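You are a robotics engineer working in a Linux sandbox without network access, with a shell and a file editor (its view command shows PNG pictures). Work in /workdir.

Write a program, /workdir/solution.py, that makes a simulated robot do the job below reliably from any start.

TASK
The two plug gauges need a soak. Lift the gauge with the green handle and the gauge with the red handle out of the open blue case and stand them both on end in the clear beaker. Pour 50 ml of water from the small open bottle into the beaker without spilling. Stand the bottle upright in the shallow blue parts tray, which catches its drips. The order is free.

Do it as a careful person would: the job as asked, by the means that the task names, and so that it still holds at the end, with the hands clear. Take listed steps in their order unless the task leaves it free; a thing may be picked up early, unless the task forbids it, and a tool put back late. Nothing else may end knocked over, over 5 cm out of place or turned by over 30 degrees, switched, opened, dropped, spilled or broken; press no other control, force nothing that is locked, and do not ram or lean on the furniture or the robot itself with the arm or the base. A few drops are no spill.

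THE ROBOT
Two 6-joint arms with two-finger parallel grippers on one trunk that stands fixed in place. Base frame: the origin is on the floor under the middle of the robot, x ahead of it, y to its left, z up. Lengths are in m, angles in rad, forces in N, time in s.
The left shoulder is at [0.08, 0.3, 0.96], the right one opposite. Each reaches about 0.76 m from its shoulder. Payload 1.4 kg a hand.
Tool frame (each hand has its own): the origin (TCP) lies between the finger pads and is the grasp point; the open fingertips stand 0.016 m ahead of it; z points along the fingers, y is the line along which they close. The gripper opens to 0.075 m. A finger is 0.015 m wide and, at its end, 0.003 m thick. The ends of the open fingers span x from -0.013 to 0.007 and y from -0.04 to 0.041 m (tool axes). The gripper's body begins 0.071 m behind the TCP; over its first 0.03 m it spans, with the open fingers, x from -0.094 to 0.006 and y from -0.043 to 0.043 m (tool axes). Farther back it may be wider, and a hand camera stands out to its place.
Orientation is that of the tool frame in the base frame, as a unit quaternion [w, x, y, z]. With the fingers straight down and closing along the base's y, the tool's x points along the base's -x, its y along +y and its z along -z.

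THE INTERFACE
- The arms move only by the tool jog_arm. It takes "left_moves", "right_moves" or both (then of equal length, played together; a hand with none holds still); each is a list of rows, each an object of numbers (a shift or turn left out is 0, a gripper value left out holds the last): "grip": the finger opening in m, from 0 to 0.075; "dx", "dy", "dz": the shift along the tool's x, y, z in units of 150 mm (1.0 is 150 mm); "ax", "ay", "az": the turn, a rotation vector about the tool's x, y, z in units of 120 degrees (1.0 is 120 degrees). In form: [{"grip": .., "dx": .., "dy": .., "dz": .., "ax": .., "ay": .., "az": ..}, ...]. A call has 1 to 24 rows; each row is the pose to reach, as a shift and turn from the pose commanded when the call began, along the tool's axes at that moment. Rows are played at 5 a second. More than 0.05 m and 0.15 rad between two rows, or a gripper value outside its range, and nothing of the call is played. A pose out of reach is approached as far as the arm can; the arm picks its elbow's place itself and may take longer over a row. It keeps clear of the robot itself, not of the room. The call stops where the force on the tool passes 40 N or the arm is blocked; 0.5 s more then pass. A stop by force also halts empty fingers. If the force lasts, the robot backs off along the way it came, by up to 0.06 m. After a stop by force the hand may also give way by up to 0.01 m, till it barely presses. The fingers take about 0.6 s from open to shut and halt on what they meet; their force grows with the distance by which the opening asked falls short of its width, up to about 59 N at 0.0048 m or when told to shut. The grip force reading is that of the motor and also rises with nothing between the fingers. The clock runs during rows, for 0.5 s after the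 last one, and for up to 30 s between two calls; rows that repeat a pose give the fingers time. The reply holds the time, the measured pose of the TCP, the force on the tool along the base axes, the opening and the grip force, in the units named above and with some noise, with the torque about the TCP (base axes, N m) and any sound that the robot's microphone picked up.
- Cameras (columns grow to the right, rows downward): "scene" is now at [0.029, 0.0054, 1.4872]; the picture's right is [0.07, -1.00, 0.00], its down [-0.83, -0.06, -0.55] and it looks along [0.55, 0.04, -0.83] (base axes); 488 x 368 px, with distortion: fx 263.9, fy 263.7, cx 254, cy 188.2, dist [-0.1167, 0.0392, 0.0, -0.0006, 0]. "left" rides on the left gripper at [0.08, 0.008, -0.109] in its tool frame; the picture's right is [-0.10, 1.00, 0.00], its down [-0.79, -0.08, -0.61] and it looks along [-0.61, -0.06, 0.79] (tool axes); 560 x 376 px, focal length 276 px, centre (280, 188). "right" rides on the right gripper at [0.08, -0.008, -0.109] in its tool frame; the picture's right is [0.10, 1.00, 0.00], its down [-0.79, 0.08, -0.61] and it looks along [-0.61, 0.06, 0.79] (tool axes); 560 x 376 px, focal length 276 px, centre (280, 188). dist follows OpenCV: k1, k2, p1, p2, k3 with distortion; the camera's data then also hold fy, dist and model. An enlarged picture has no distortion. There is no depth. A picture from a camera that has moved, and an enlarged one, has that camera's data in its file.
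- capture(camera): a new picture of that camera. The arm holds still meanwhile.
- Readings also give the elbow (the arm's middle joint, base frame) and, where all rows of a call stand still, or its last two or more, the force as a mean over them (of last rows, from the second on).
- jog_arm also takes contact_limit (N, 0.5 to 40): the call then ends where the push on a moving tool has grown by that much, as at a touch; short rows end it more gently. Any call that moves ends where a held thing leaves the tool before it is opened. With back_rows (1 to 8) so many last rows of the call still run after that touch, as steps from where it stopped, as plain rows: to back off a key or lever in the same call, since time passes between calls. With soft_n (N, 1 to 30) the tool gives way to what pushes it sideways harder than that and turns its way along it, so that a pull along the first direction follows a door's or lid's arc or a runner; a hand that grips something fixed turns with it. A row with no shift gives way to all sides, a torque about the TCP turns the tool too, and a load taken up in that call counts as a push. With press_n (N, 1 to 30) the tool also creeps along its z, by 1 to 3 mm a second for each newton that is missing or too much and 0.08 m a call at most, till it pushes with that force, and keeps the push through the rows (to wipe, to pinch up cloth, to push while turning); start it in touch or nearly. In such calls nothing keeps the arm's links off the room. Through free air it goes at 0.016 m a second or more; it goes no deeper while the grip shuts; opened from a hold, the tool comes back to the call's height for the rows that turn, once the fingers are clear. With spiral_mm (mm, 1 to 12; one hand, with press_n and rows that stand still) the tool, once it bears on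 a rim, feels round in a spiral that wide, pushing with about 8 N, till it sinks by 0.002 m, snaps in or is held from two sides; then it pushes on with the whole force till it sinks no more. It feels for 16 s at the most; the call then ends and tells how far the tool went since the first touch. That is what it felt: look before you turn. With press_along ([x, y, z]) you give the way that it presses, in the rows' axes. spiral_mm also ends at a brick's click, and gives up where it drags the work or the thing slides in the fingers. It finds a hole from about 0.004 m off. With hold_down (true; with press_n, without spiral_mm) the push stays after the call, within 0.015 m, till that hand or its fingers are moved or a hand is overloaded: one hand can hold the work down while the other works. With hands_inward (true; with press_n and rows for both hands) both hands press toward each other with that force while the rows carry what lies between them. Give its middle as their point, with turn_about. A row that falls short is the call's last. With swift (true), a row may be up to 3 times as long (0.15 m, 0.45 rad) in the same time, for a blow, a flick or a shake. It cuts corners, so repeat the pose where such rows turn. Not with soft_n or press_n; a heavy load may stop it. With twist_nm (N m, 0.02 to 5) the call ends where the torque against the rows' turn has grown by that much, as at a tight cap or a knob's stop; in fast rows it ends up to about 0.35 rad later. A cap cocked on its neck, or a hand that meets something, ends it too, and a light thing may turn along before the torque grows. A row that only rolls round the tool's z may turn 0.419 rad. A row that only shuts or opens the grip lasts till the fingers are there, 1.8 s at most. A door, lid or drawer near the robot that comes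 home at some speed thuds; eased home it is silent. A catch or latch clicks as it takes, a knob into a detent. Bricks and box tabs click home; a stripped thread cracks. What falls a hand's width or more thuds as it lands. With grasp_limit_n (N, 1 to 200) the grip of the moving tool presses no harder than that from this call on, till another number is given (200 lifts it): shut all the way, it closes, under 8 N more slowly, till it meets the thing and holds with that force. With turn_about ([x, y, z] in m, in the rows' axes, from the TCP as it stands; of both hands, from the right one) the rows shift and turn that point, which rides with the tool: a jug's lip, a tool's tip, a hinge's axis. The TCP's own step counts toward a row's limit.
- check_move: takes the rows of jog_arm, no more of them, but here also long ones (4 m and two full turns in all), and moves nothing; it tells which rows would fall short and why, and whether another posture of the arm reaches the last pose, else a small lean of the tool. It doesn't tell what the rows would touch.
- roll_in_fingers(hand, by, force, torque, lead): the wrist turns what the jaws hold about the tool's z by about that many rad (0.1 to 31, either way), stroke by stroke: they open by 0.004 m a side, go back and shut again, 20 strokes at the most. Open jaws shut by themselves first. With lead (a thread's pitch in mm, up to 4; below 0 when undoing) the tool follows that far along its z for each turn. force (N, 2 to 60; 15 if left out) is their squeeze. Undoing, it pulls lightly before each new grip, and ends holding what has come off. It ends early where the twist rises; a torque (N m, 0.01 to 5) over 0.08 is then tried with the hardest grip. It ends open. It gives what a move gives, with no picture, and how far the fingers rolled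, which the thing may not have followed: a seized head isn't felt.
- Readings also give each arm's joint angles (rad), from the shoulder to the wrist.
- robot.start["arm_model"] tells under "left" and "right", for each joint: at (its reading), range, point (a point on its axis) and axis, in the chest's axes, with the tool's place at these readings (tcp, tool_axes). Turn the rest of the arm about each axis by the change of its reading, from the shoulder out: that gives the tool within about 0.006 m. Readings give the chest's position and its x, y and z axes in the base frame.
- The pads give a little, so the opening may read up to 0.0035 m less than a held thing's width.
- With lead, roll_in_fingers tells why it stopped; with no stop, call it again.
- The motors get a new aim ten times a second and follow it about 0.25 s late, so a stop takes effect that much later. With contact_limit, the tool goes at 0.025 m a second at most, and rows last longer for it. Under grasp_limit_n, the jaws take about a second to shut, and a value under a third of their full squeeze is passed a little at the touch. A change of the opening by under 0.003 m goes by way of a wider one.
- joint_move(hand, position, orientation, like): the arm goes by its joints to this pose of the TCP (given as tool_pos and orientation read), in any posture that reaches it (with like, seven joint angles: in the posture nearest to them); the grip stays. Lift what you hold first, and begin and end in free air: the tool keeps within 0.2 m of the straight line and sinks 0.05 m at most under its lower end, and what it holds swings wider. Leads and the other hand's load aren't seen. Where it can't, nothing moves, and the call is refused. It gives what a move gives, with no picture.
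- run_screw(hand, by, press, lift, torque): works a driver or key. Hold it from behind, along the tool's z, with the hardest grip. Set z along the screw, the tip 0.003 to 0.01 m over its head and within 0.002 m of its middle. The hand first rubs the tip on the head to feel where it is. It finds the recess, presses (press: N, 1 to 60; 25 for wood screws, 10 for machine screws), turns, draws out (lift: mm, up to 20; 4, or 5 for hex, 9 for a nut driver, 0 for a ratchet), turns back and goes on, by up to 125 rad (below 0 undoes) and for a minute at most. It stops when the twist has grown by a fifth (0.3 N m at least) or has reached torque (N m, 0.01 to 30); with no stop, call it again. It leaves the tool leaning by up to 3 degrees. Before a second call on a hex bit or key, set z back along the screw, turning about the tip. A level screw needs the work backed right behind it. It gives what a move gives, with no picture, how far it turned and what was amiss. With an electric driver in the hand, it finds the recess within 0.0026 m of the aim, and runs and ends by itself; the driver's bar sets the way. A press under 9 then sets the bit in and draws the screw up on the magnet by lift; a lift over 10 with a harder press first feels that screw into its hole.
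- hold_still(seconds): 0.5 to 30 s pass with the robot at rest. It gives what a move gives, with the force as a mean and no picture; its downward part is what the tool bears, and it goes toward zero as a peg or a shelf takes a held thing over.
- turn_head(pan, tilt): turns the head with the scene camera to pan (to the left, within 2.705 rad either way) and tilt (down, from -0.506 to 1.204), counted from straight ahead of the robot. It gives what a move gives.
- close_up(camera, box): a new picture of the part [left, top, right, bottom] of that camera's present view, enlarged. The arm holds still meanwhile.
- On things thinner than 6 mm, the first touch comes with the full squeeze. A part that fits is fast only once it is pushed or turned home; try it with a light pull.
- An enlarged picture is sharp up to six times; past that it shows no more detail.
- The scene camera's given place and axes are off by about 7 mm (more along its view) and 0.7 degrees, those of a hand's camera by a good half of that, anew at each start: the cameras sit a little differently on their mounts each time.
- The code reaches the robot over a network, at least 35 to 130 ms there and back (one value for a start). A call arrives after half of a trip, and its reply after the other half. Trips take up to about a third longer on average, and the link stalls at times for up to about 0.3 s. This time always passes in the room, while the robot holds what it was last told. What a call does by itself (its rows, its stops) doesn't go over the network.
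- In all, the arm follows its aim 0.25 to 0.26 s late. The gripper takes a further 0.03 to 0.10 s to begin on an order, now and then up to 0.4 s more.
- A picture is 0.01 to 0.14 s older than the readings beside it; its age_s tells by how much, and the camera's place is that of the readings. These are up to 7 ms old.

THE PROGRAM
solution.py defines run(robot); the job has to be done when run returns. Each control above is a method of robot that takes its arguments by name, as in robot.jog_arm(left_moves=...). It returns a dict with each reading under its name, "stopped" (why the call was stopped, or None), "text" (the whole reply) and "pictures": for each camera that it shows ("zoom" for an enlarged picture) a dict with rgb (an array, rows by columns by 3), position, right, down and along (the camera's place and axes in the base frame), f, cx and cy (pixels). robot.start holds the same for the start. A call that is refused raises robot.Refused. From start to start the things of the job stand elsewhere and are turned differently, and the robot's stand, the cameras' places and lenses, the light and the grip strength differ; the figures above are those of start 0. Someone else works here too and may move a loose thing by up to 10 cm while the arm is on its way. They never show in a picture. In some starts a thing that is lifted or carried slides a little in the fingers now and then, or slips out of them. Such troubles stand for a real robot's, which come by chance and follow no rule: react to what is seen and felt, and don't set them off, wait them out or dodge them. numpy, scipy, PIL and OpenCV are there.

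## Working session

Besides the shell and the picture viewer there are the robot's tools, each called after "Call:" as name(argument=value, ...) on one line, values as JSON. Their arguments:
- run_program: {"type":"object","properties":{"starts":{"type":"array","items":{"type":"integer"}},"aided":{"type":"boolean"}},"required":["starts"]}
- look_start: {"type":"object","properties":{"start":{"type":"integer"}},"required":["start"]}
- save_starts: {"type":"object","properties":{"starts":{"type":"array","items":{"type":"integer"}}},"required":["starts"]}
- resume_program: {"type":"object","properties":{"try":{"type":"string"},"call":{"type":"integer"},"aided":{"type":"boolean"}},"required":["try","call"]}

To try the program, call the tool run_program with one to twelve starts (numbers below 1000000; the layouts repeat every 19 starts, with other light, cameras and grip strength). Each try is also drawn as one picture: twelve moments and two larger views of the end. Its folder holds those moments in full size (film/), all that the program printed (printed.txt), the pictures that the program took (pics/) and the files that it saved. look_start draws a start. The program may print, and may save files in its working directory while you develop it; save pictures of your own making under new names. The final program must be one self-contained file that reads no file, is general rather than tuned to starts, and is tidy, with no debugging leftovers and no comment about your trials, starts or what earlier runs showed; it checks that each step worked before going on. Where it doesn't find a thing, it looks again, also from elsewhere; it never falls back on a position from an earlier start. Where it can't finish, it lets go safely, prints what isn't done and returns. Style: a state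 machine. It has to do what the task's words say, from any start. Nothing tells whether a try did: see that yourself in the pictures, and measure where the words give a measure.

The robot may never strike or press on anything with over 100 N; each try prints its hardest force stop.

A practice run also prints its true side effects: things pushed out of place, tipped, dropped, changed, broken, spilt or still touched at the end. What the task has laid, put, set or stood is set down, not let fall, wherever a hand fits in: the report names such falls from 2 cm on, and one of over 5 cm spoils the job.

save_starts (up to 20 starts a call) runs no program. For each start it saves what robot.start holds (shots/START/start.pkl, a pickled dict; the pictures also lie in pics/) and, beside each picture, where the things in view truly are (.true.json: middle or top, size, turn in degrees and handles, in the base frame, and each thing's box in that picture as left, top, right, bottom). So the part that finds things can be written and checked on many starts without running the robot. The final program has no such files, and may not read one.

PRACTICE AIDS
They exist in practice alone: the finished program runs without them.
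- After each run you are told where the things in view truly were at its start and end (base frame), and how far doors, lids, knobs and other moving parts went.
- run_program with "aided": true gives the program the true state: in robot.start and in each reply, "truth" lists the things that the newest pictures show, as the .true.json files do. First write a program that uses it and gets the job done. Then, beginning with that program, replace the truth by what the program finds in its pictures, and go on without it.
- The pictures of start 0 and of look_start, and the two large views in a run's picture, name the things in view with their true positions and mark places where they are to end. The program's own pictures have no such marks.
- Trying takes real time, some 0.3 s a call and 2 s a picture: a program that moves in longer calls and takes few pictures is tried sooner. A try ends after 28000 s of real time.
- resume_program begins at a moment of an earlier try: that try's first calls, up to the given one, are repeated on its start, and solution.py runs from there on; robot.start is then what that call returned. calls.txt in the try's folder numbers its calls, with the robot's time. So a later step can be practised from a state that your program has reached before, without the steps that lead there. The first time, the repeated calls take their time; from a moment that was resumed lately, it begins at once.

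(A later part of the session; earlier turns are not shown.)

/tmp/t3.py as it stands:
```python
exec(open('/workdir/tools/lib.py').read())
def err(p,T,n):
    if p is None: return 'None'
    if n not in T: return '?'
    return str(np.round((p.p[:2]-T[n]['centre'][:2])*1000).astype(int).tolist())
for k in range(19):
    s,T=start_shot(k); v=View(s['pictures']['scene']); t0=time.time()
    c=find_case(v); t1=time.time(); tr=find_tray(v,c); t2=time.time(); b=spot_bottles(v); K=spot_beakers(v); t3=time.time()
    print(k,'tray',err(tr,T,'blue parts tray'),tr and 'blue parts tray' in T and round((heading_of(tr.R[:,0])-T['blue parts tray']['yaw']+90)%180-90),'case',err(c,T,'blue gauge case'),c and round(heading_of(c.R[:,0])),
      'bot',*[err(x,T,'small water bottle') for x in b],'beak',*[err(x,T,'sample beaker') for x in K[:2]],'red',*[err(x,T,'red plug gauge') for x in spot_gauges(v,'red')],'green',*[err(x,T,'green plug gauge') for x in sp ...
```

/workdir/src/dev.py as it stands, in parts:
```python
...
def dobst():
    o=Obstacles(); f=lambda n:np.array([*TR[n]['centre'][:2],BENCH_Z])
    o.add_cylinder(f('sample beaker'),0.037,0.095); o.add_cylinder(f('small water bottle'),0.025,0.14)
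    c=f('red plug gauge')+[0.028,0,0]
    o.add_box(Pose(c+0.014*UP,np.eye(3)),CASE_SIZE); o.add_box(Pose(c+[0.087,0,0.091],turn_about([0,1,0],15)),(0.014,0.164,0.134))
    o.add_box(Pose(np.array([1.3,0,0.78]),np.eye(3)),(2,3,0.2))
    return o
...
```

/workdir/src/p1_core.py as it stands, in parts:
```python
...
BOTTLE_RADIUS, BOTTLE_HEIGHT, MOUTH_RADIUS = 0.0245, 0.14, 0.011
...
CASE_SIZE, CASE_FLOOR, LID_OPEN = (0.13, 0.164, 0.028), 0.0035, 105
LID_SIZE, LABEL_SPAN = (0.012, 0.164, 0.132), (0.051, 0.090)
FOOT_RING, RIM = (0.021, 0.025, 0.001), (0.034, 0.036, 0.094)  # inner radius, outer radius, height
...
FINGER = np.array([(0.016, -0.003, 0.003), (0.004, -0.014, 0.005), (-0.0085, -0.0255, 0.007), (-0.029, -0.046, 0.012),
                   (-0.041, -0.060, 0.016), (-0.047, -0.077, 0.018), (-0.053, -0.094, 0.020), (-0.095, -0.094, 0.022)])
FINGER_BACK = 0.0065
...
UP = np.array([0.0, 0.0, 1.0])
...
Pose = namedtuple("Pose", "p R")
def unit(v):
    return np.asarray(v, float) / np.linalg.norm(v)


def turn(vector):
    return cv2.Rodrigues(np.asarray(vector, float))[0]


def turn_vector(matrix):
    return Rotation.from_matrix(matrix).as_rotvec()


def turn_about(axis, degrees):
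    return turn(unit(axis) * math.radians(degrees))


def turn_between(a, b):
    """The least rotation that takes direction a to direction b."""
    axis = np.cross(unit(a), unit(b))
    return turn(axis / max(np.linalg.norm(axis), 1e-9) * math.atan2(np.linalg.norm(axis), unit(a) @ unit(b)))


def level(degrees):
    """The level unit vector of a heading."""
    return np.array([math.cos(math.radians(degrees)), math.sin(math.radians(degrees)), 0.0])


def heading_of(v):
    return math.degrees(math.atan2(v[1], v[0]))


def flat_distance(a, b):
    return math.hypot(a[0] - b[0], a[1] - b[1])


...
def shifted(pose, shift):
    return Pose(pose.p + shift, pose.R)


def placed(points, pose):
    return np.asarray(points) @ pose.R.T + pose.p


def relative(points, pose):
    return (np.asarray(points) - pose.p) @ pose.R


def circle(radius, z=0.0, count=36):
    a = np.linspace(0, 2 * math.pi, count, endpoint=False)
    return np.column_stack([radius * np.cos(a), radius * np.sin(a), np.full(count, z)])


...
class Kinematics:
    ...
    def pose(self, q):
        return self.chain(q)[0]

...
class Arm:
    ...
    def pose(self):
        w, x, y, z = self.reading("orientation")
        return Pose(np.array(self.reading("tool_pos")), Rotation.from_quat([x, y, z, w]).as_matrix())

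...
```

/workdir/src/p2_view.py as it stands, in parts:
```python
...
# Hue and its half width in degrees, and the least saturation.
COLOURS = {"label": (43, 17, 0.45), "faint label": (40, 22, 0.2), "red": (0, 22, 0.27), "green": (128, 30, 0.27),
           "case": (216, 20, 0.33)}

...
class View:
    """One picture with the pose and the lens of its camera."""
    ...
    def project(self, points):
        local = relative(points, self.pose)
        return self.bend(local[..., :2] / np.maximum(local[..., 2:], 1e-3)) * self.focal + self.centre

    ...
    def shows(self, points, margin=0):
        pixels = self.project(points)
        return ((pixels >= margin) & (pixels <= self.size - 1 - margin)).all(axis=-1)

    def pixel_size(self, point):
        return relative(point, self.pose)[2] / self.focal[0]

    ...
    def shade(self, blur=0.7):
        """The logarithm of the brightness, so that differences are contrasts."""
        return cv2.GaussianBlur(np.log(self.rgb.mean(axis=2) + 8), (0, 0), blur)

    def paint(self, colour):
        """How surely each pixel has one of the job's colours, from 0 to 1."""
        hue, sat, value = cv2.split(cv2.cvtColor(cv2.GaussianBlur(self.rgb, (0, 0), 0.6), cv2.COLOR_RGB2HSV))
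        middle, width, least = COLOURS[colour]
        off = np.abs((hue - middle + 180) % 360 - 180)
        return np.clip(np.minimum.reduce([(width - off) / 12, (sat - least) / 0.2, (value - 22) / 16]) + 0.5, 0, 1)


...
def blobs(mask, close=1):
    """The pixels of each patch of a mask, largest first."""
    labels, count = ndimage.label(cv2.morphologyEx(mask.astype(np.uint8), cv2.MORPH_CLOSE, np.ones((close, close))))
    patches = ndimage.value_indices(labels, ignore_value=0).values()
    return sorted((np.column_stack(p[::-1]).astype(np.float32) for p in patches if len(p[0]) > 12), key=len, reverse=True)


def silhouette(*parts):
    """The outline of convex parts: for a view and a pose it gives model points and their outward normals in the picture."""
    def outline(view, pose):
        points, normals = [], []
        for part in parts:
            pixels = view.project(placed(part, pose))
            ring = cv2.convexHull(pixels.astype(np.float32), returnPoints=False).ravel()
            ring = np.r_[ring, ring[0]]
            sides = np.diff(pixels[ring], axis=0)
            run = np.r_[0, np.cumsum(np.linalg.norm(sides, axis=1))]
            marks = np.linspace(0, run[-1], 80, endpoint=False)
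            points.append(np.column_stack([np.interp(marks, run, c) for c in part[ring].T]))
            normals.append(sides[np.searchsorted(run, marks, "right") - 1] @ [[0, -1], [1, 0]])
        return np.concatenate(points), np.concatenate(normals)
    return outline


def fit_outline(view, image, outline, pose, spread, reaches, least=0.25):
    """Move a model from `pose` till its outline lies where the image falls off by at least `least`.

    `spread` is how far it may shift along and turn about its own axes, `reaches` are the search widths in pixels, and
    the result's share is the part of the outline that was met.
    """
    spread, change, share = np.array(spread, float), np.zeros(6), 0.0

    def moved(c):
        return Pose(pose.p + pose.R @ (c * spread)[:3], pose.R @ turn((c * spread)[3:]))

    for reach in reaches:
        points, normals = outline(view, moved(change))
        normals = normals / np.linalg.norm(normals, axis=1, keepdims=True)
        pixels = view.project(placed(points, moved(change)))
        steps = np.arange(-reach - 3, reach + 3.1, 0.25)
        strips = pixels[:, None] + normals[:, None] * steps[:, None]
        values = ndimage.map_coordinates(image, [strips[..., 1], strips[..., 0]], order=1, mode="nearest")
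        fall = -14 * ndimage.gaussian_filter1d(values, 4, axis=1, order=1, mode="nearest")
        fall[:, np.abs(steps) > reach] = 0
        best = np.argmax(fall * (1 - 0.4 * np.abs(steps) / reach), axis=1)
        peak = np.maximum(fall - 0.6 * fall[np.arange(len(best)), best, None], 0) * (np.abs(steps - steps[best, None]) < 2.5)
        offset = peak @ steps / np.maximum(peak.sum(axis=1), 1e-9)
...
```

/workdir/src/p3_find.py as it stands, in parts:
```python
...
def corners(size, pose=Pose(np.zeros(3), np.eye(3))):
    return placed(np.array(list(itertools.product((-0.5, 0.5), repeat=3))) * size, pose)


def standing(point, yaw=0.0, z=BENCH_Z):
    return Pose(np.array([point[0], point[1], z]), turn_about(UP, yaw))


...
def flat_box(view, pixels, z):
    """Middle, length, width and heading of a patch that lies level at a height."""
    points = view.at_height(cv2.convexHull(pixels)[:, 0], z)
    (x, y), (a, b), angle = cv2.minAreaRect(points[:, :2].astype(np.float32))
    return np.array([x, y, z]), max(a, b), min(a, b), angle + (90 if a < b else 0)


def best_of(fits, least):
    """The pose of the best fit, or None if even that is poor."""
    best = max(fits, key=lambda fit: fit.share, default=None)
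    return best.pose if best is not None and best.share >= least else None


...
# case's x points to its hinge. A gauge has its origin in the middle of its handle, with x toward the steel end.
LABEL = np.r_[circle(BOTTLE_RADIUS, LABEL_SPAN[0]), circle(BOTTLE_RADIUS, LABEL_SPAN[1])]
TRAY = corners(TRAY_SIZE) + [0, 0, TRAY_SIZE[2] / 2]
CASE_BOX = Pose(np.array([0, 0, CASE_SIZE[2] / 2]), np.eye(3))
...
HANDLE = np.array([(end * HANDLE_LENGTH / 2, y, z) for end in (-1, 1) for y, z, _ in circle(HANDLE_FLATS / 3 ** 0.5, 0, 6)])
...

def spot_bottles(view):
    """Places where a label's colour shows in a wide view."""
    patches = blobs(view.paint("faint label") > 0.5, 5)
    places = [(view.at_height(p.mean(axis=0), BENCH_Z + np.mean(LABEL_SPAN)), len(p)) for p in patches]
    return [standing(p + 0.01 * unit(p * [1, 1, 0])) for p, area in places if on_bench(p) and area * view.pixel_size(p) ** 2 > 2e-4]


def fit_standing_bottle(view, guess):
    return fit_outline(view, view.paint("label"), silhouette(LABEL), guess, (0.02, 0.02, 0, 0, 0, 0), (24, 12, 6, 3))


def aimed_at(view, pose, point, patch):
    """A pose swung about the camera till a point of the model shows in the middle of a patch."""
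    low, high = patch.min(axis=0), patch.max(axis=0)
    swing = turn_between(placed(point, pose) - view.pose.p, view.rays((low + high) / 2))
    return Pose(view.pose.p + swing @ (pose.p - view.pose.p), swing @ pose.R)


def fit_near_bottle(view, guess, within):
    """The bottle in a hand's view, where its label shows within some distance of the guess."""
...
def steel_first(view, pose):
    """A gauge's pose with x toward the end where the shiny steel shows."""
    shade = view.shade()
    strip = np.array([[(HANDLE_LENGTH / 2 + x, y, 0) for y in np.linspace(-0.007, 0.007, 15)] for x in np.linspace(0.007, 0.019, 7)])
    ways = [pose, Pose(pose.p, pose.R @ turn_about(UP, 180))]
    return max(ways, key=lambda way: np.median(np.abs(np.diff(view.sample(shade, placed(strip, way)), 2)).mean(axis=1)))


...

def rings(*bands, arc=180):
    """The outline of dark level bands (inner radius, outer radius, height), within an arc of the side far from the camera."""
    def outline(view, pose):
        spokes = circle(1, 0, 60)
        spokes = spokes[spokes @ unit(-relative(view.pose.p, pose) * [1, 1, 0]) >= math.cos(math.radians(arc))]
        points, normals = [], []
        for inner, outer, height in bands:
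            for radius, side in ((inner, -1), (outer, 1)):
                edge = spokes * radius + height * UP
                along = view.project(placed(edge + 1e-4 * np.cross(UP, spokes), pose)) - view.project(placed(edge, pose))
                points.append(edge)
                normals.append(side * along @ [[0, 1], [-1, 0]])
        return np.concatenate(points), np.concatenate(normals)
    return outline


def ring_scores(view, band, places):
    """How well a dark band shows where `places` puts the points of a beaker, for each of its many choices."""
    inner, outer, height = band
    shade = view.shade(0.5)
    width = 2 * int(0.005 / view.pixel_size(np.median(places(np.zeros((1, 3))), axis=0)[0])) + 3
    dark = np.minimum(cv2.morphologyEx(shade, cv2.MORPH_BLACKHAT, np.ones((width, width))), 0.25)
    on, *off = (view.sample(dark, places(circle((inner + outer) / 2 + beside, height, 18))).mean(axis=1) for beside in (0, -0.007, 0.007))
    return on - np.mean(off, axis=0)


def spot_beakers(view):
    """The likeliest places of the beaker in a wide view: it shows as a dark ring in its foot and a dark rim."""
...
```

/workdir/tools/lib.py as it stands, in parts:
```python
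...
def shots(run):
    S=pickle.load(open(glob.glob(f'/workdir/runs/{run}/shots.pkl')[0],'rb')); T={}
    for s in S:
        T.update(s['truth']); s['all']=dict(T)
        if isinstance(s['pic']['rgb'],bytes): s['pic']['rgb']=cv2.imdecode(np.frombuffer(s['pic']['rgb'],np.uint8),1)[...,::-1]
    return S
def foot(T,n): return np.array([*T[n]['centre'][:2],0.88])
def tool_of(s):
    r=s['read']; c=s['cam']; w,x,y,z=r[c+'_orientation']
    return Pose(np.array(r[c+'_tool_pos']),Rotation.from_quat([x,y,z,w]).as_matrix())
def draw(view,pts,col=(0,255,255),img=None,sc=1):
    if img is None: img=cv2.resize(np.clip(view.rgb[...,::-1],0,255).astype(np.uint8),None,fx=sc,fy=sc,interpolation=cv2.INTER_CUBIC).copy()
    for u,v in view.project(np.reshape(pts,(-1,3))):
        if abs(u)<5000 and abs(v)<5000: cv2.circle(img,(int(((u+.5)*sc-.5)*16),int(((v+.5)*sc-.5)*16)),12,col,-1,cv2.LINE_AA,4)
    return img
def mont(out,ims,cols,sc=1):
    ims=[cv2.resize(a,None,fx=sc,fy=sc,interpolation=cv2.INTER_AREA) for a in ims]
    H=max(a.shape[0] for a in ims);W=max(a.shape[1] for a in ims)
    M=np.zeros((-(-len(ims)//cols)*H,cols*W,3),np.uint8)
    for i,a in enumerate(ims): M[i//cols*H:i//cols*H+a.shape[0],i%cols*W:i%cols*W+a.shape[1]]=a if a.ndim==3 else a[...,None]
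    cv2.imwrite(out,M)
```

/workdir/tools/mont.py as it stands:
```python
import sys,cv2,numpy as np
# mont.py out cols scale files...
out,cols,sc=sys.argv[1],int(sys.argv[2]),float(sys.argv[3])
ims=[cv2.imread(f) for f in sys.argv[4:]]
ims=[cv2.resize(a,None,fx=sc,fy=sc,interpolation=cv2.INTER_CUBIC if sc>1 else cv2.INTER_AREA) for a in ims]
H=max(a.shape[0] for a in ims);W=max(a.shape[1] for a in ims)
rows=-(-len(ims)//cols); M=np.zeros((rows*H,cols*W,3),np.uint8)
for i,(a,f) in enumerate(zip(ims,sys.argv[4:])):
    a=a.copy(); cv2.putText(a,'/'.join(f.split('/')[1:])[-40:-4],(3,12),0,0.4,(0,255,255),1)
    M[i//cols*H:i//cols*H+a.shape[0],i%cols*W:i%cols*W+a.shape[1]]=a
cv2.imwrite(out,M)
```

View /workdir/view/a.png

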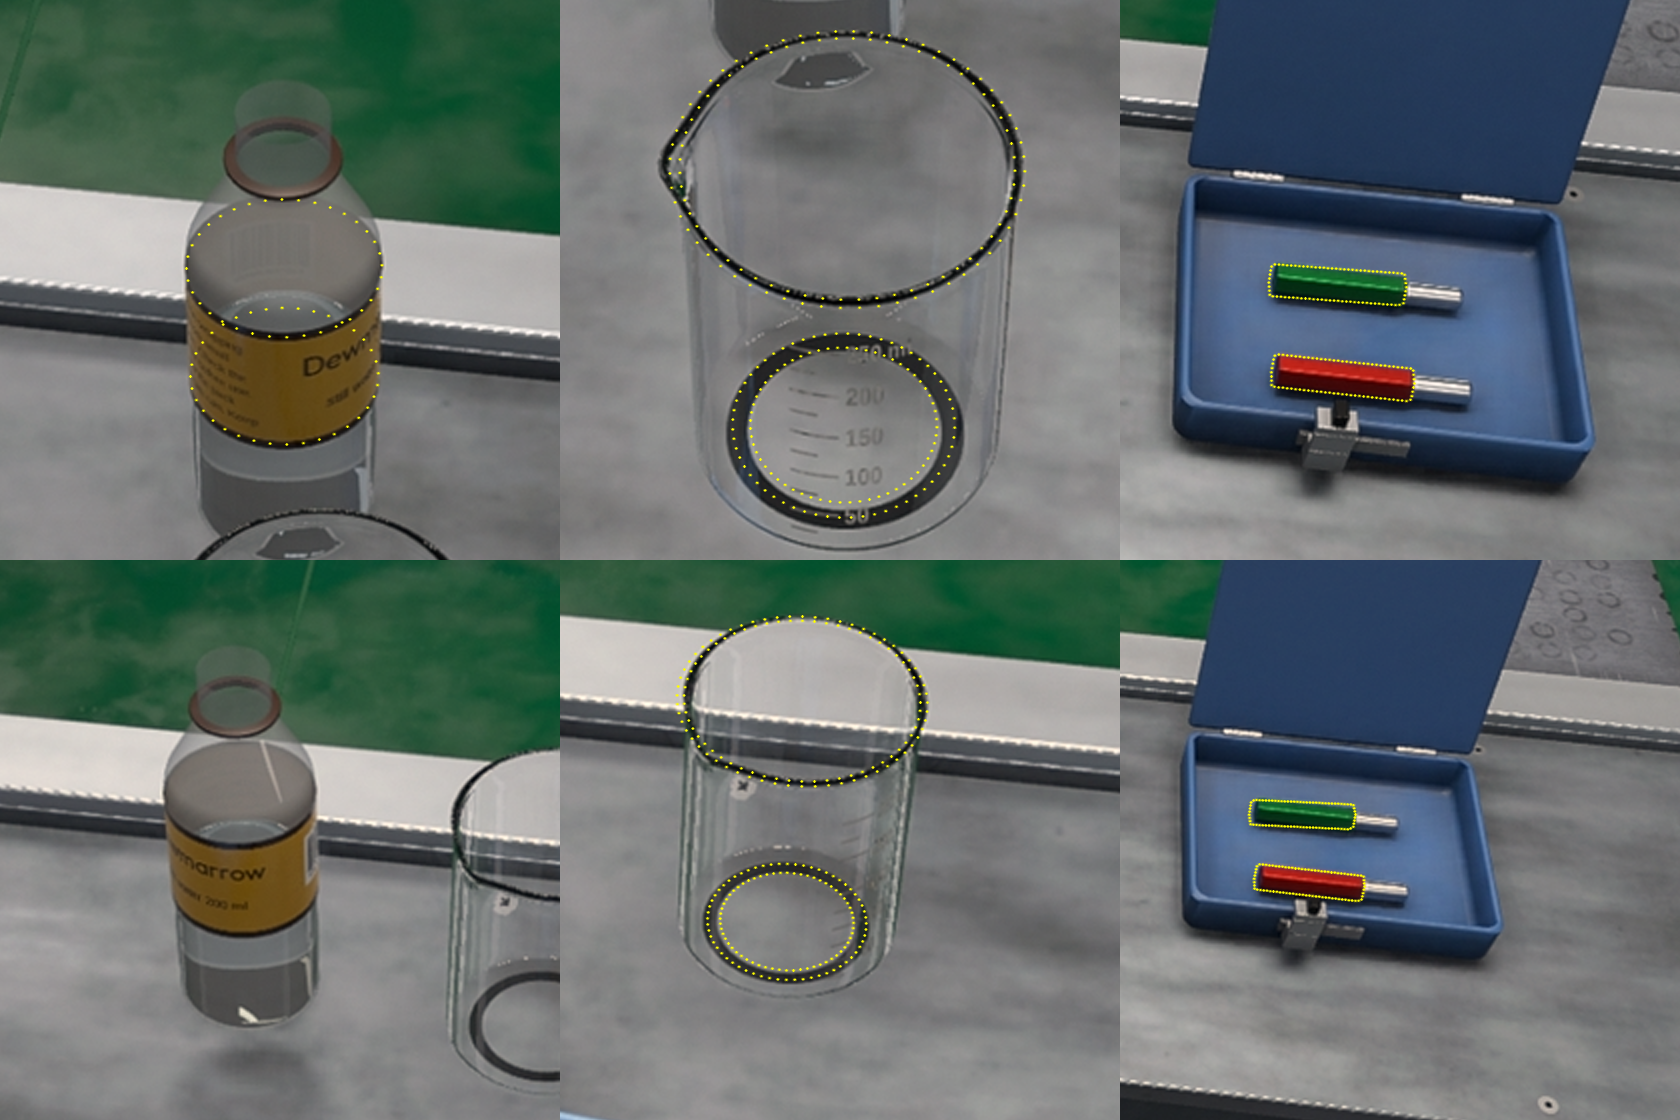

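```bash
cd /workdir; python - <<'EOF'
s=open('/workdir/src/p2_view.py').read()
a=s.index('def silhouette'); b=s.index('def fit_outline')
s=s[:a]+'''def traced(view, pose, loop, count=80):
    """Evenly spread points of a model's closed loop, with their outward normals in the picture."""
    loop = np.r_[loop, loop[:1]]
    pixels = view.project(placed(loop, pose))
    sides = np.diff(pixels, axis=0)
    run = np.r_[0, np.cumsum(np.linalg.norm(sides, axis=1))]
    marks = (np.arange(count) + 0.5) / count * run[-1]
    normals = sides[np.searchsorted(run, marks) - 1] @ [[0, -1], [1, 0]]
    normals *= math.copysign(1, cv2.contourArea(pixels.astype(np.float32), oriented=True))
    points = np.column_stack([np.interp(marks, run, c) for c in loop.T])
    return np.c_[points, normals / np.linalg.norm(normals, axis=1, keepdims=True)]


def silhouette(*parts):
    """The outline of convex parts."""
    def outline(view, pose):
        hulls = [cv2.convexHull(view.project(placed(part, pose)).astype(np.float32), returnPoints=False) for part in parts]
        return np.concatenate([traced(view, pose, part[hull.ravel()]) for part, hull in zip(parts, hulls)])
    return outline


'''+s[b:]
s=s.replace('''        points, normals = outline(view, moved(change))
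        normals = normals / np.linalg.norm(normals, axis=1, keepdims=True)
''','''        points, normals = np.hsplit(outline(view, moved(change)), [3])
''')
s=s.replace('"red": (0, 22, 0.27), "green": (128, 30, 0.27)','"red": (-5, 22, 0.27), "green": (143, 32, 0.27)').replace('(43, 17, 0.45)','(42, 17, 0.4)').replace('(216, 20, 0.33)','(216, 20, 0.3)')
open('/workdir/src/p2_view.py','w').write(s)
s=open('/workdir/src/p3_find.py').read()
a=s.index('def rings'); b=s.index('def ring_scores')
s=s[:a]+'''def rings(*bands, arc=180):
    """The outline of dark level bands, within some degrees of their side that is far from the camera."""
    def outline(view, pose):
        marks = np.concatenate([traced(view, pose, circle(radius, height, 120), 60) * [1, 1, 1, side, side]
                                for inner, outer, height in bands for radius, side in ((inner, -1), (outer, 1))])
        away = unit(-relative(view.pose.p, pose)[:2])
        return marks[marks[:, :2] @ away >= np.hypot(*marks[:, :2].T) * math.cos(math.radians(arc))]
    return outline


'''+s[b:]
s=s.replace('''LABEL = np.r_[circle(BOTTLE_RADIUS, LABEL_SPAN[0]), circle(BOTTLE_RADIUS, LABEL_SPAN[1])]
''','').replace('silhouette(LABEL)','label_outline')
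s=s.replace('''def spot_bottles''','''def label_outline(view, pose):
    """The outline of the side of the bottle's label that faces the camera."""
    eye = relative(view.pose.p, pose)
    half = math.degrees(math.acos(min(BOTTLE_RADIUS / math.hypot(*eye[:2]), 0.9)))
    arc = np.array([BOTTLE_RADIUS * level(heading_of(eye) + a) for a in np.linspace(-half, half, 25)])
    return traced(view, pose, np.r_[arc + LABEL_SPAN[0] * UP, arc[::-1] + LABEL_SPAN[1] * UP])


def spot_bottles''')
open('/workdir/src/p3_find.py','w').write(s)
EOF
cat > /tmp/t7.py <<'EOF'
exec(open('/workdir/tools/lib.py').read())
mm=lambda v:np.round(np.array(v)*1000,1)
def offs(v,img,marks,pose,reach=8):
    pts,n=marks[:,:3],marks[:,3:]; px=v.project(placed(pts,pose)); st=np.arange(-reach,reach,.1)
    s=px[:,None]+n[:,None]*st[:,None]; val=ndimage.map_coordinates(img,[s[...,1],s[...,0]],order=1)
    f=-ndimage.gaussian_filter1d(val,8,axis=1,order=1,mode='nearest'); return st[f.argmax(1)]
FOOT_RING=(0.0223,0.0267,0.001); RIM=(0.0337,0.0353,0.094)
for run in ('007_start1','007_start3','007_start4'):
    S={s['tag']:s for s in shots(run)}; T=S['scene']['all']; v=View(S['scene']['pic'])
    z=View(S['s_beaker']['pic']); g=spot_beakers(v)[0]; img=-z.shade()
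    f=fit_outline(z,img,rings(FOOT_RING),g,(.01,.01,0,0,0,0),(14,7,3,2),.12); r=fit_outline(z,img,rings(RIM),g,(.01,.01,0,0,0,0),(14,7,3,2),.12)
    o=offs(z,img,rings(FOOT_RING)(z,f.pose),f.pose,4).reshape(2,-1); o2=offs(z,img,rings(RIM)(z,r.pose),r.pose,3).reshape(2,-1)
    ps=z.pixel_size(g.p)*1000
    print(run,'px mm %.2f'%ps,'foot',mm(f.pose.p-foot(T,'sample beaker')),f.share,np.median(o,1)*ps,o.std(1),'rim-foot',mm(r.pose.p-f.pose.p),r.share,np.median(o2,1)*ps, 'yaw',T['sample beaker']['yaw'])
    z=View(S['s_bottle']['pic']); 
    for g in spot_bottles(v):
        b=fit_standing_bottle(z,g)
        if b.share>0.1:
            m=label_outline(z,b.pose); o=offs(z,z.paint('label'),m,b.pose)
            print('   bottle',mm(b.pose.p-foot(T,'small water bottle')),b.share,[round(np.median(o[k]),1) for k in (m[:,2]<LABEL_SPAN[0]+1e-4,m[:,2]>LABEL_SPAN[1]-1e-4,abs(m[:,2]-np.mean(LABEL_SPAN))<.017)])
    for tag in ('l_far','l_near'):
        z=View(S[tag]['pic']); B=standing(foot(T,'small water bottle')); p=fit_near_bottle(z,B,0.06)
        if p is None: print(tag,None); continue
        m=label_outline(z,p); o=offs(z,z.paint('label'),m,p,4); c=np.array([0,0,.07])
        print('   ',tag,mm(placed(c,p)-placed(c,B)),'range',mm(np.linalg.norm(placed(c,p)-z.pose.p)-np.linalg.norm(placed(c,B)-z.pose.p)),'axis',p.R[:,2],[round(np.median(o[k]),1) for k in (m[:,2]<LABEL_SPAN[0]+1e-4,m[:,2]>LABEL_SPAN[1]-1e-4,abs(m[:,2]-np.mean(LABEL_SPAN))<.017)])
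EOF
python /tmp/t7.py; python /tmp/t3.py 2>&1 | cut -c1-170
```

```text
007_start1 px mm 0.45 foot [-14.   -1.2   0. ] 0.725 [ 0.5186 -0.1804] [0.8846 0.4713] rim-foot [1.5 0.4 0. ] 0.8333333333333334 [-0.1127  0.0451] yaw -81.0
   bottle [-14.4   1.7   0. ] 0.7 [np.float64(-0.1), np.float64(-0.3), np.float64(-1.9)]
    l_far [14.8 -4.4 -6.7] range 16.3 axis [ 0.0861 -0.0363  0.9956] [np.float64(0.3), np.float64(0.3), np.float64(-0.1)]
    l_near [10.8 -0.4 -4.7] range 10.2 axis [ 0.014  -0.0148  0.9998] [np.float64(0.1), np.float64(0.1), np.float64(0.0)]
007_start3 px mm 0.46 foot [-4.8  1.3  0. ] 0.5333333333333333 [ 0.5741 -0.0689] [0.5834 0.9114] rim-foot [1.3 0.3 0. ] 0.7916666666666666 [ 0.1378 -0.1837] yaw 96.0
   bottle [-6.1 -3.4  0. ] 0.6 [np.float64(-0.2), np.float64(-0.6), np.float64(-1.9)]
    l_far [11.4 -5.6  6.6] range 10.4 axis [ 0.0429 -0.0155  0.999 ] [np.float64(0.5), np.float64(0.2), np.float64(-0.1)]
    l_near [ 2.  -2.   8.6] range 2.2 axis [-0.0498 -0.0085  0.9987] [np.float64(-0.6), np.float64(-0.3), np.float64(0.8)]
007_start4 px mm 0.63 foot [-0.2 18.2  0. ] 0.7083333333333334 [ 0.2524 -0.5049] [0.7681 0.4755] rim-foot [ 0.3 -0.6  0. ] 0.5166666666666667 [-0.1262  0.5364] yaw -43.0
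   bottle [-2.8 17.4  0. ] 0.675 [np.float64(-0.1), np.float64(-0.3), np.float64(-3.6)]
    l_far [12.4 -4.9  1.7] range 12.8 axis [0.0762 0.0119 0.997 ] [np.float64(-0.1), np.float64(0.0), np.float64(0.1)]
    l_near [ 6.4 -0.   5.6] range 6.1 axis [-0.0682  0.0618  0.9958] [np.float64(-0.2), np.float64(-0.4), np.float64(0.6)]
0 tray [3, 2] -1 case [6, -4] 0 bot [-5, -2] [-167, 247] beak [1, -1] [-113, -286] red [0, 4] green [4, 5]
1 tray [-13, 1] 0 case [-7, 0] 1 bot [-22, 0] beak [-12, -1] [-96, -403] red [-13, 9] green [-11, 10]
2 tray [0, -8] -1 case [4, -7] 1 bot [-13, -13] beak [-2, -5] [7, -116] red [-6, 4] green [-5, 4]
3 tray [-3, -2] -1 case ? 1 bot [-12, -11] [-123, 161] beak [-6, 1] [-30, -173] red [-6, 10] green [-5, 10]
4 tray [-3, 16] -1 case [8, 20] 0 bot [-13, 16] beak [0, 16] [-66, -440] red [-2, 25] green [0, 28]
5 tray [-4, -1] 0 case [-3, 1] 0 bot beak [-7, 0] [95, 309] red [-9, 10] green [-9, 9]
6 tray [-2, 3] 1 case [-5, 0] 2 bot [-9, 0] beak [2, 3] [17, -90] red [-3, 8] green [-1, 9]
7 tray [17, 9] -1 case [17, 2] -1 bot [12, 5] beak [12, 5] [-129, 266] red [11, 11] green [13, 11]
8 tray [-8, 0] 0 case [-14, -1] 1 bot [-17, -4] beak [-9, 0] [-57, -354] red [-9, 7] green [-7, 6]
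9 tray [4, 7] 1 case ? 1 bot [-3, 0] [-63, 89] beak [7, 4] [64, 418] red [4, 11] green [7, 12]
10 tray [5, -4] 0 case [6, -1] -2 bot beak [3, -5] [-84, 217] red [-1, 4] green [0, 4]
11 tray [0, 2] -1 case [1, 4] -1 bot [-9, -7] beak [-5, 1] [16, -404] red [-6, 10] green [-6, 11]
12 tray [5, -2] 1 case [8, -4] 0 bot [-2, -10] [-138, 111] beak [3, -3] [-114, 342] red [1, 5] green [3, 5]
13 tray [10, -1] 1 case [9, -4] 1 bot [1, -3] beak [12, -3] [-216, 219] red [8, 5] green [12, 5]
14 tray [-2, 3] 0 case [5, 1] 0 bot [-95, 251] [-11, -4] [-118, 92] beak [-1, 2] [-127, -205] red [-2, 10] green [-1, 10]
15 tray [-9, -7] 0 case [-3, -3] 1 bot [-105, 377] [-21, -13] beak [-11, -1] [-104, -157] red [-11, 6] green [-11, 8]
16 tray [5, -1] 1 case [11, -5] 0 bot [-4, -4] beak [5, -3] [-175, -324] red [2, 2] green [6, 2]
17 tray [-12, 4] 0 case [-12, 5] 0 bot [-19, -4] [-62, 108] beak [-14, 6] [-179, 294] red [-17, 14] green [-15, 13]
18 tray [-4, -1] 0 case [1, 0] 0 bot [-15, -5] beak [-5, -2] [-263, -419] red [-9, 8] green [-6, 8]
```

```bash
cd /workdir; sed -i 's/^FOOT_RING, RIM = .*/FOOT_RING, RIM = (0.0219, 0.0265, 0.001), (0.0337, 0.0353, 0.094)  # inner radius, outer radius, height/' src/p1_core.py
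ls runs/005_start0 | tr '\n' ' '; python - <<'EOF'
import pickle,glob
d=pickle.load(open('/workdir/runs/005_start0/prez.pkl','rb')) if glob.glob('/workdir/runs/005_start0/prez.pkl') else None
print(type(d), d.keys() if isinstance(d,dict) else [type(x) for x in d])
EOF
cat runs/005_start0/calls.txt | cut -c1-110 | tail -75 | awk 'NR%2==0' | head -30
```

```text
calls.txt e0.pkl e0_right.png e1.pkl e1_right.png e2.pkl e2_right.png e3.pkl e3_right.png e4.pkl e4_right.png ez0.pkl ez0_zoom.png ez1.pkl ez1_zoom.png ez2.pkl ez2_zoom.png ez3.pkl ez3_zoom.png ez4.pkl ez4_zoom.png film film.png held.pkl held_left.png lend.pkl lend_zoom.png log.pkl lv.pkl lv_left.png pics pre.pkl pre_left.png prez.pkl prez_zoom.png printed.txt r60.pkl r60_zoom.png r75.pkl r75_zoom.png r80.pkl r80_zoom.png r83.pkl r83_zoom.png r85.pkl r85_zoom.png r86.pkl r86_zoom.png r87.pkl r87_zoom.png r88.pkl r88_zoom.png r89.pkl r89_zoom.png r90.pkl r90_zoom.png r91.pkl r91_zoom.png rv.pkl rv_right.png s60.pkl s60_zoom.png s75.pkl s75_zoom.png s80.pkl s80_zoom.png s83.pkl s83_zoom.png s85.pkl s85_zoom.png s86.pkl s86_zoom.png s87.pkl s87_zoom.png s88.pkl s88_zoom.png s89.pkl s89_zoom.png s90.pkl s90_zoom.png s91.pkl s91_zoom.png send.pkl send_zoom.png solution.py <class 'dict'> dict_keys(['stopped', 'text', '1.34 times; it has an f, cx and cy of its own', 'truth', 'pictures'])
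20 24.4 s capture
22 29.9 s jog_arm
24 31.5 s jog_arm
26 34.3 s close_up
28 36.1 s jog_arm
30 39.5 s hold_still
32 39.8 s close_up
34 43.4 s hold_still
36 43.7 s close_up
38 47.2 s hold_still
40 47.4 s close_up
42 50.9 s hold_still
44 51.1 s close_up
46 54.6 s hold_still
48 54.9 s close_up
50 58.3 s hold_still
52 58.6 s close_up
54 62.1 s hold_still
56 62.3 s close_up
58 65.9 s hold_still
60 66.1 s close_up
62 69.6 s hold_still
64 69.8 s close_up
66 73.3 s hold_still
68 73.5 s close_up
70 79.2 s jog_arm
72 85.6 s jog_arm
74 85.8 s close_up
76 88.2 s jog_arm
78 88.5 s close_up
```

```bash
cd /workdir; python tools/mont.py view/a.png 4 0.75 runs/005_start0/{held_left,lv_left,lend_zoom,s85_zoom,s91_zoom,send_zoom,e1_right,ez1_zoom,ez2_zoom,ez3_zoom,ez4_zoom,r91_zoom}.png
```

```text
(no output)
```

View /workdir/view/a.png

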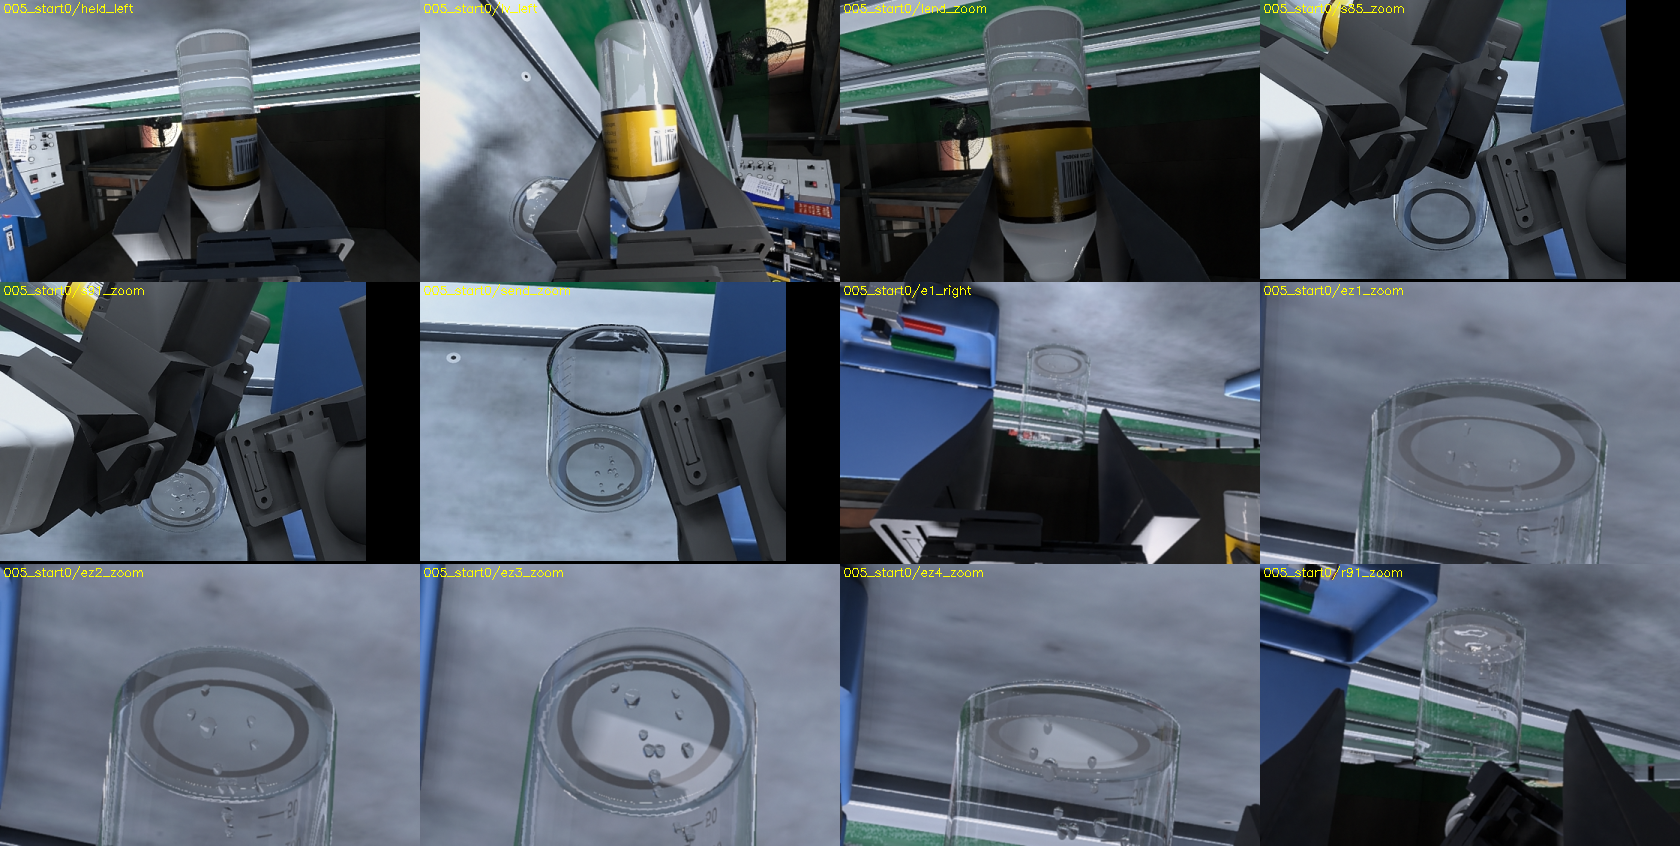

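```bash
cd /workdir; cat >> src/p3_find.py <<'EOF'


def spot_near_beaker(view, guess):
    """The guess swung about a hand's camera till the beaker's foot ring meets the picture's."""
    angles = np.radians(np.arange(-11, 11.1, 0.25))
    swings = Rotation.from_rotvec([view.pose.R @ (a, b, 0) for a in angles for b in angles]).as_matrix()
    scores = ring_scores(view, FOOT_RING, lambda points: view.pose.p + (placed(points, guess) - view.pose.p) @ swings.transpose(0, 2, 1))
    swing = swings[np.argmax(scores)]
    return Pose(view.pose.p + swing @ (guess.p - view.pose.p), swing @ guess.R)


def fit_near_beaker(view, guess):
    return fit_outline(view, -view.shade(1.0), rings(FOOT_RING), guess, (0.015, 0.015, 0.015, 0.05, 0.05, 0), (10, 6, 4, 4), 0.05)


def fit_near_gauge(view, colour, guess, within):
    """A lying gauge in a hand's view, where its handle shows within some distance of the guess."""
    paint, size, fits = view.paint(colour), view.pixel_size(guess.p), []
    for patch in blobs(paint > 0.5, 3):
        middle, length, width, yaw = flat_box(view, patch, guess.p[2])
        if 2e-4 < len(patch) * size ** 2 < 2e-3 and flat_distance(middle, guess.p) < within:
            pose = aimed_at(view, Pose(guess.p, turn_about(UP, yaw)), np.zeros(3), patch)
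            fits.append(fit_outline(view, paint, silhouette(HANDLE), pose, (0.015, 0.015, 0.015, 0.2, 0.04, 0.1), (14, 8, 4, 3)))
    pose = best_of(fits, 0.6)
    return pose and steel_first(view, pose)
EOF
cat > /tmp/t8.py <<'EOF'
exec(open('/workdir/tools/lib.py').read())
mm=lambda v:np.round(np.array(v)*1000,1)
ims=[]
def true_tool(tool,obj_seen,obj_true_p):
    R=turn_between(obj_seen.R[:,2],UP); return obj_true_p+R@(tool.p-obj_seen.p)-tool.p, np.degrees(turn_vector(R))
for run in ('007_start1','007_start3','007_start4'):
    S={s['tag']:s for s in shots(run)}
    for i in (0,1):
        s=S[f'r_k{i}']; T=s['all']; v=View(s['pic']); z=View(S[f'r_k{i}z']['pic']); tool=tool_of(s); K=foot(T,'sample beaker')
        g=spot_near_beaker(v,standing(K)); f=fit_near_beaker(z,g); H=turn_about(UP,heading_of(tool.R[:,2]))
        e,r=true_tool(tool,f.pose,K)
        print(run,i,'seen-true(along,left,up)',mm((f.pose.p-K)@H),'range',mm(np.linalg.norm(f.pose.p-v.pose.p)-np.linalg.norm(K-v.pose.p)),'share %.2f'%f.share,'true-read',mm(e@H),(r@H).round(1),'el %.0f'%np.degrees(np.arcsin(unit(v.pose.p-K)[2])))
        ims.append(draw(z,placed(rings(FOOT_RING)(z,f.pose)[:,:3],f.pose)))
    for tag in ('r_g1','r_g2'):
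        s=S[tag]; T=s['all']; v=View(s['pic']); o=''
        for col in ('red','green'):
            G=np.array(T[col+' plug gauge']['centre'])+[0,.012,0]; p=fit_near_gauge(v,col,Pose(G,np.eye(3)),.04)
            o+=f' {col} '+('None' if p is None else f"{mm(p.p-G)} range {mm(np.linalg.norm(p.p-v.pose.p)-np.linalg.norm(G-v.pose.p))} dir {heading_of(p.R[:,0]):.1f} {np.degrees(p.R[2,0]):.1f}")
        print('   ',tag,o)
mont('view/a.png',ims,3,0.7)
EOF
python /tmp/t8.py
```

```text
007_start1 0 seen-true(along,left,up) [ -8.3 -15.6 -13. ] range 1.9 share 0.82 true-read [-0.2  6.7  9. ] [ 3.2 -3.   0. ] el 38
007_start1 1 seen-true(along,left,up) [ -0.5 -15.6 -19.1] range 9.3 share 0.62 true-read [-5.8  5.9 15.3] [ 3.9 -2.5  0. ] el 29
    r_g1  red [ -1.5  12.9 -11.6] range 17.0 dir -85.0 -0.2 green [ 0.3  9.  -3.1] range 7.7 dir -87.3 6.3
    r_g2  red [-6.8 -0.2  2.3] range -2.5 dir -85.6 -1.0 green [-6.4  3.9  0.7] range -1.9 dir -85.0 -1.3
007_start3 0 seen-true(along,left,up) [15.2 -2.4 -0.3] range 12.3 share 0.92 true-read [-13.    0.4   1.9] [0.8 0.8 0. ] el 38
007_start3 1 seen-true(along,left,up) [20.5 -1.5 -0.4] range 18.2 share 0.67 true-read [-19.    0.    1.7] [0.7 0.6 0. ] el 29
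    r_g1  red [  3.9  22.6 -17.1] range 27.4 dir -89.4 -1.6 green [ 4.6 12.7 -4. ] range 11.8 dir -91.7 5.5
    r_g2  red [-1.5 -2.9 -8.2] range 7.7 dir -89.4 0.6 green [-1.  -2.  -8.9] range 8.0 dir -89.2 0.4
007_start4 0 seen-true(along,left,up) [ 6.3 -3.9  8. ] range 0.2 share 0.86 true-read [-2.5 -1.5 -5.3] [2.2 1.6 0. ] el 38
007_start4 1 seen-true(along,left,up) [10.2 -3.9  7.2] range 5.7 share 0.59 true-read [-7.3 -1.2 -4.3] [2.5 1.5 0. ] el 29
    r_g1  red [ 6.4 18.9 -6.2] range 17.1 dir -87.1 -1.9 green [ 8.7 16.6  1.8] range 11.4 dir -90.0 3.8
    r_g2  red [-4.9 -2.9  2.5] range -3.8 dir -87.5 0.0 green [-3.8 -0.3  3.5] range -4.7 dir -87.2 0.1
```

```bash
cd /workdir; cat >> tools/lib.py <<'EOF'
def edges_of(view,image,outline,pose,reach,least):
    points,normals=np.hsplit(outline(view,pose),[3]); W=placed(points,pose); px=view.project(W)
    st=np.arange(-reach-3,reach+3.1,.25); s=px[:,None]+normals[:,None]*st[:,None]
    val=ndimage.map_coordinates(image,[s[...,1],s[...,0]],order=1,mode='nearest')
    f=-14*ndimage.gaussian_filter1d(val,4,axis=1,order=1,mode='nearest'); f[:,abs(st)>reach]=0
    b=np.argmax(f*(1-.4*abs(st)/reach),1); ok=(f.max(1)>least)&view.shows(W,2)
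    return W[ok],normals[ok],(px+normals*st[b][:,None])[ok]
def beaker_axis(T):
    b=T['sample beaker']; return foot(T,'sample beaker')-0.002*level(b['yaw']+180)
def pnp(view,T,init=None,use='KBTCG'):
    import copy
    r,g,b=cv2.split(np.log(cv2.GaussianBlur(view.rgb,(0,0),.6)+8)); tint=np.clip(np.minimum((g-r)/.12-.35,(b-g)/.05+2.5),0,1)
    C=foot(T,'red plug gauge')+[.028,0,0] if 'blue gauge case' not in T else foot(T,'blue gauge case')
    M=[]
    if 'K' in use: M+=[(-view.shade(),rings(FOOT_RING),standing(beaker_axis(T)),.1)]
    if 'B' in use: M+=[(view.paint('label'),label_outline,standing(foot(T,'small water bottle')),.3)]
    if 'T' in use and 'blue parts tray' in T: M+=[(tint,silhouette(TRAY),standing(foot(T,'blue parts tray'),T['blue parts tray']['yaw']),.3)]
    if 'C' in use: M+=[(view.paint('case'),silhouette(corners(CASE_SIZE,CASE_BOX)),standing(C),.3)]
    if 'G' in use: M+=[(view.paint(c),silhouette(HANDLE),Pose(np.array(T[c+' plug gauge']['centre'])+[0,.012,0],turn_about(UP,-90)),.3) for c in('red','green')]
    M=[m for m in M if relative(m[2].p,view.pose)[2]>0.08]
    v=copy.copy(view); p0=view.pose; x=np.zeros(6) if init is None else np.r_[0,0,0,init]
    def setp(x): v.pose=Pose(p0.p+x[:3],turn(x[3:])@p0.R)
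    for reach in (14,8,5,3,2):
        setp(x); E=[edges_of(v,im,o,p,reach,l) for im,o,p,l in M]; W,N,P=(np.concatenate(e) for e in zip(*E))
        def res(x): setp(x); return np.r_[((v.project(W)-P)*N).sum(1)/max(reach/4,.7),x[:3]/.02]
        x=least_squares(res,x,loss='cauchy',x_scale=.01).x
    r=res(x); return v,x,(abs(r)<2).sum(),np.concatenate([placed(o(v,p)[:,:3],p) for im,o,p,l in M])
EOF
cat > /tmp/t9.py <<'EOF'
exec(open('/workdir/tools/lib.py').read())
mm=lambda v:np.round(np.array(v)*1000,1)
ims=[]
for run in ('007_start1','007_start3','007_start4'):
    S={s['tag']:s for s in shots(run)}
    for tag in ('r_k0','r_k1','r_k2','r_g1','r_g2'):
        s=S[tag]; T=s['all']; v=View(s['pic']); tool=tool_of(s); H=turn_about(UP,heading_of(tool.R[:,2])) if 'k' in tag else np.eye(3)
        if tag in('r_k0','r_k1'): init=-turn_vector(spot_near_beaker(v,standing(beaker_axis(T))).R)
        if 'g' in tag: init=None
        w,x,n,pts=pnp(v,T,init,'KBTC' if 'k' in tag else 'CG')
        tcp=w.pose.p+turn(x[3:])@(tool.p-v.pose.p)
        print(run[-1],tag,n,'tcp true-read',mm((tcp-tool.p)@H),'rot',np.degrees(x[3:]@H).round(1),end=' ')
        if tag in('r_k0','r_k1'):
            z=View(S[tag+'z']['pic']); K=beaker_axis(T); f=fit_near_beaker(z,spot_near_beaker(v,standing(K)))
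            print('ring range err',mm(np.linalg.norm(f.pose.p-v.pose.p)-np.linalg.norm(K-w.pose.p)),'tilt',np.degrees(turn_vector(turn_between(f.pose.R[:,2],UP))@H).round(1),end='')
        if 'g' in tag:
            for col in ('red','green'):
                G=np.array(T[col+' plug gauge']['centre'])+[0,.012,0]; p=fit_near_gauge(v,col,Pose(G,np.eye(3)),.04)
                print(col,mm(np.linalg.norm(p.p-v.pose.p)-np.linalg.norm(G-w.pose.p)),end=' ')
        print()
        if tag in('r_k0','r_g1'): ims.append(draw(w,pts))
mont('view/a.png',ims,3,0.9)
EOF
python /tmp/t9.py
```

```text
1 r_k0 229 tcp true-read [ 4.9 10.9  4.5] rot [ 2.8 -3.1 -3.4] ring range err 6.9 tilt [ 3.1 -3.   0. ]
1 r_k1 215 tcp true-read [2.7 8.7 7. ] rot [ 3.5 -3.5 -2.4] ring range err 13.0 tilt [ 3.9 -2.5  0. ]
1 r_k2 118 tcp true-read [1.6 6.4 4.2] rot [ 3.6 -4.4 -1.8] 
1 r_g1 148 tcp true-read [-1.7 -7.   0.4] rot [ 3.2 -0.6 -4.8] red 13.3 green 1.4 
1 r_g2 164 tcp true-read [-1.8  0.2 -4. ] rot [ 0.2 -3.8 -4.9] red 1.8 green 0.1 
3 r_k0 269 tcp true-read [-8.7  3.9 -4.7] rot [-0.  -0.3  0.2] ring range err 7.5 tilt [0.7 0.8 0. ]
3 r_k1 264 tcp true-read [-8.6  2.2 -6.3] rot [-0.1 -0.3  0.5] ring range err 12.9 tilt [0.7 0.7 0. ]
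3 r_k2 180 tcp true-read [-8.4  4.3 -6.2] rot [-0.3 -0.5  0.4] 
3 r_g1 140 tcp true-read [ -2.6 -14.1   5. ] rot [ 2.   2.  -0.6] red 15.3 green 0.0 
3 r_g2 167 tcp true-read [-3.2  2.   6.7] rot [ 0.8 -2.8 -0.8] red 0.8 green -0.8 
4 r_k0 201 tcp true-read [  0.4  -2.6 -10. ] rot [ 2.6  0.8 -1. ] ring range err 5.3 tilt [2.3 1.6 0. ]
4 r_k1 204 tcp true-read [  2.   -3.3 -11.1] rot [ 3.   1.3 -0.2] ring range err 10.9 tilt [2.5 1.4 0. ]
4 r_k2 115 tcp true-read [ 1.   1.7 -6.9] rot [ 1.7  1.4 -1.8] 
4 r_g1 136 tcp true-read [-4.8 -7.7 -4.1] rot [ 0.6  2.6 -2.6] red 15.2 green 8.4 
4 r_g2 172 tcp true-read [ 3.7  2.9 -3.2] rot [ 0.1  1.5 -3. ] red 0.4 green 1.1 
```

```bash
cd /workdir; cat >> src/p3_find.py <<'EOF'


def fit_fingertips(view, tool, gap):
    """The tool's pose as the fingertips show it against a light ground."""
    tips = [np.array([(x, side * (gap / 2 + y), z) for z, edge, thick in FINGER[:4] for x in (edge, FINGER_BACK) for y in (0, thick)])
            for side in (-1, 1)]

    def outline(view, pose):
        marks = silhouette(*tips)(view, pose)
        return marks[marks[:, 2] > FINGER[3, 0] + 0.002]
    shade = view.shade()
    guesses = [shifted(tool, tool.R @ (x, y, 0)) for x in (-0.006, 0, 0.006) for y in (-0.005, 0, 0.005)]
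    return max((fit_outline(view, -shade, outline, guess, (0.005, 0.005, 0.005, 0, 0, 0), (10, 6, 3, 2), 0.15) for guess in guesses),
               key=lambda fit: fit.share)
EOF
cat > /tmp/t10.py <<'EOF'
exec(open('/workdir/tools/lib.py').read())
mm=lambda v:np.round(np.array(v)*1000,1)
ims=[]
for run in ('007_start1','007_start3','007_start4'):
    S={s['tag']:s for s in shots(run)}
    for tag in ('r_g1','r_g2'):
        s=S[tag]; v=View(s['pic']); tool=tool_of(s); gap=s['read']['right_finger_gap']
        f=fit_fingertips(v,tool,gap); print(run,tag,gap,mm(relative(f.pose.p,tool)),f.share)
        tips=[np.array([(x, side * (gap / 2 + y), z) for z, edge, thick in FINGER[:4] for x in (edge, FINGER_BACK) for y in (0, thick)]) for side in (-1, 1)]
        if tag=='r_g2': ims.append(draw(v,placed(silhouette(*tips)(v,f.pose)[:,:3],f.pose),sc=4)[560:1150,720:1460])
mont('view/a.png',ims,3,0.75)
EOF
python /tmp/t10.py
```

```text
007_start1 r_g1 0.0747 [ -0.7   1.  -12.5] 0.5849056603773585
007_start1 r_g2 0.0361 [ -0.6   0.3 -10.5] 0.49056603773584906
007_start3 r_g1 0.075 [-4.7 -0.6 -0.5] 0.5192307692307693
007_start3 r_g2 0.0362 [-5.2 -1.4  1. ] 0.5288461538461539
007_start4 r_g1 0.0753 [-1.1 -2.8 -9.2] 0.4811320754716981
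007_start4 r_g2 0.0362 [-1.  -1.8 -9.3] 0.5384615384615384
```

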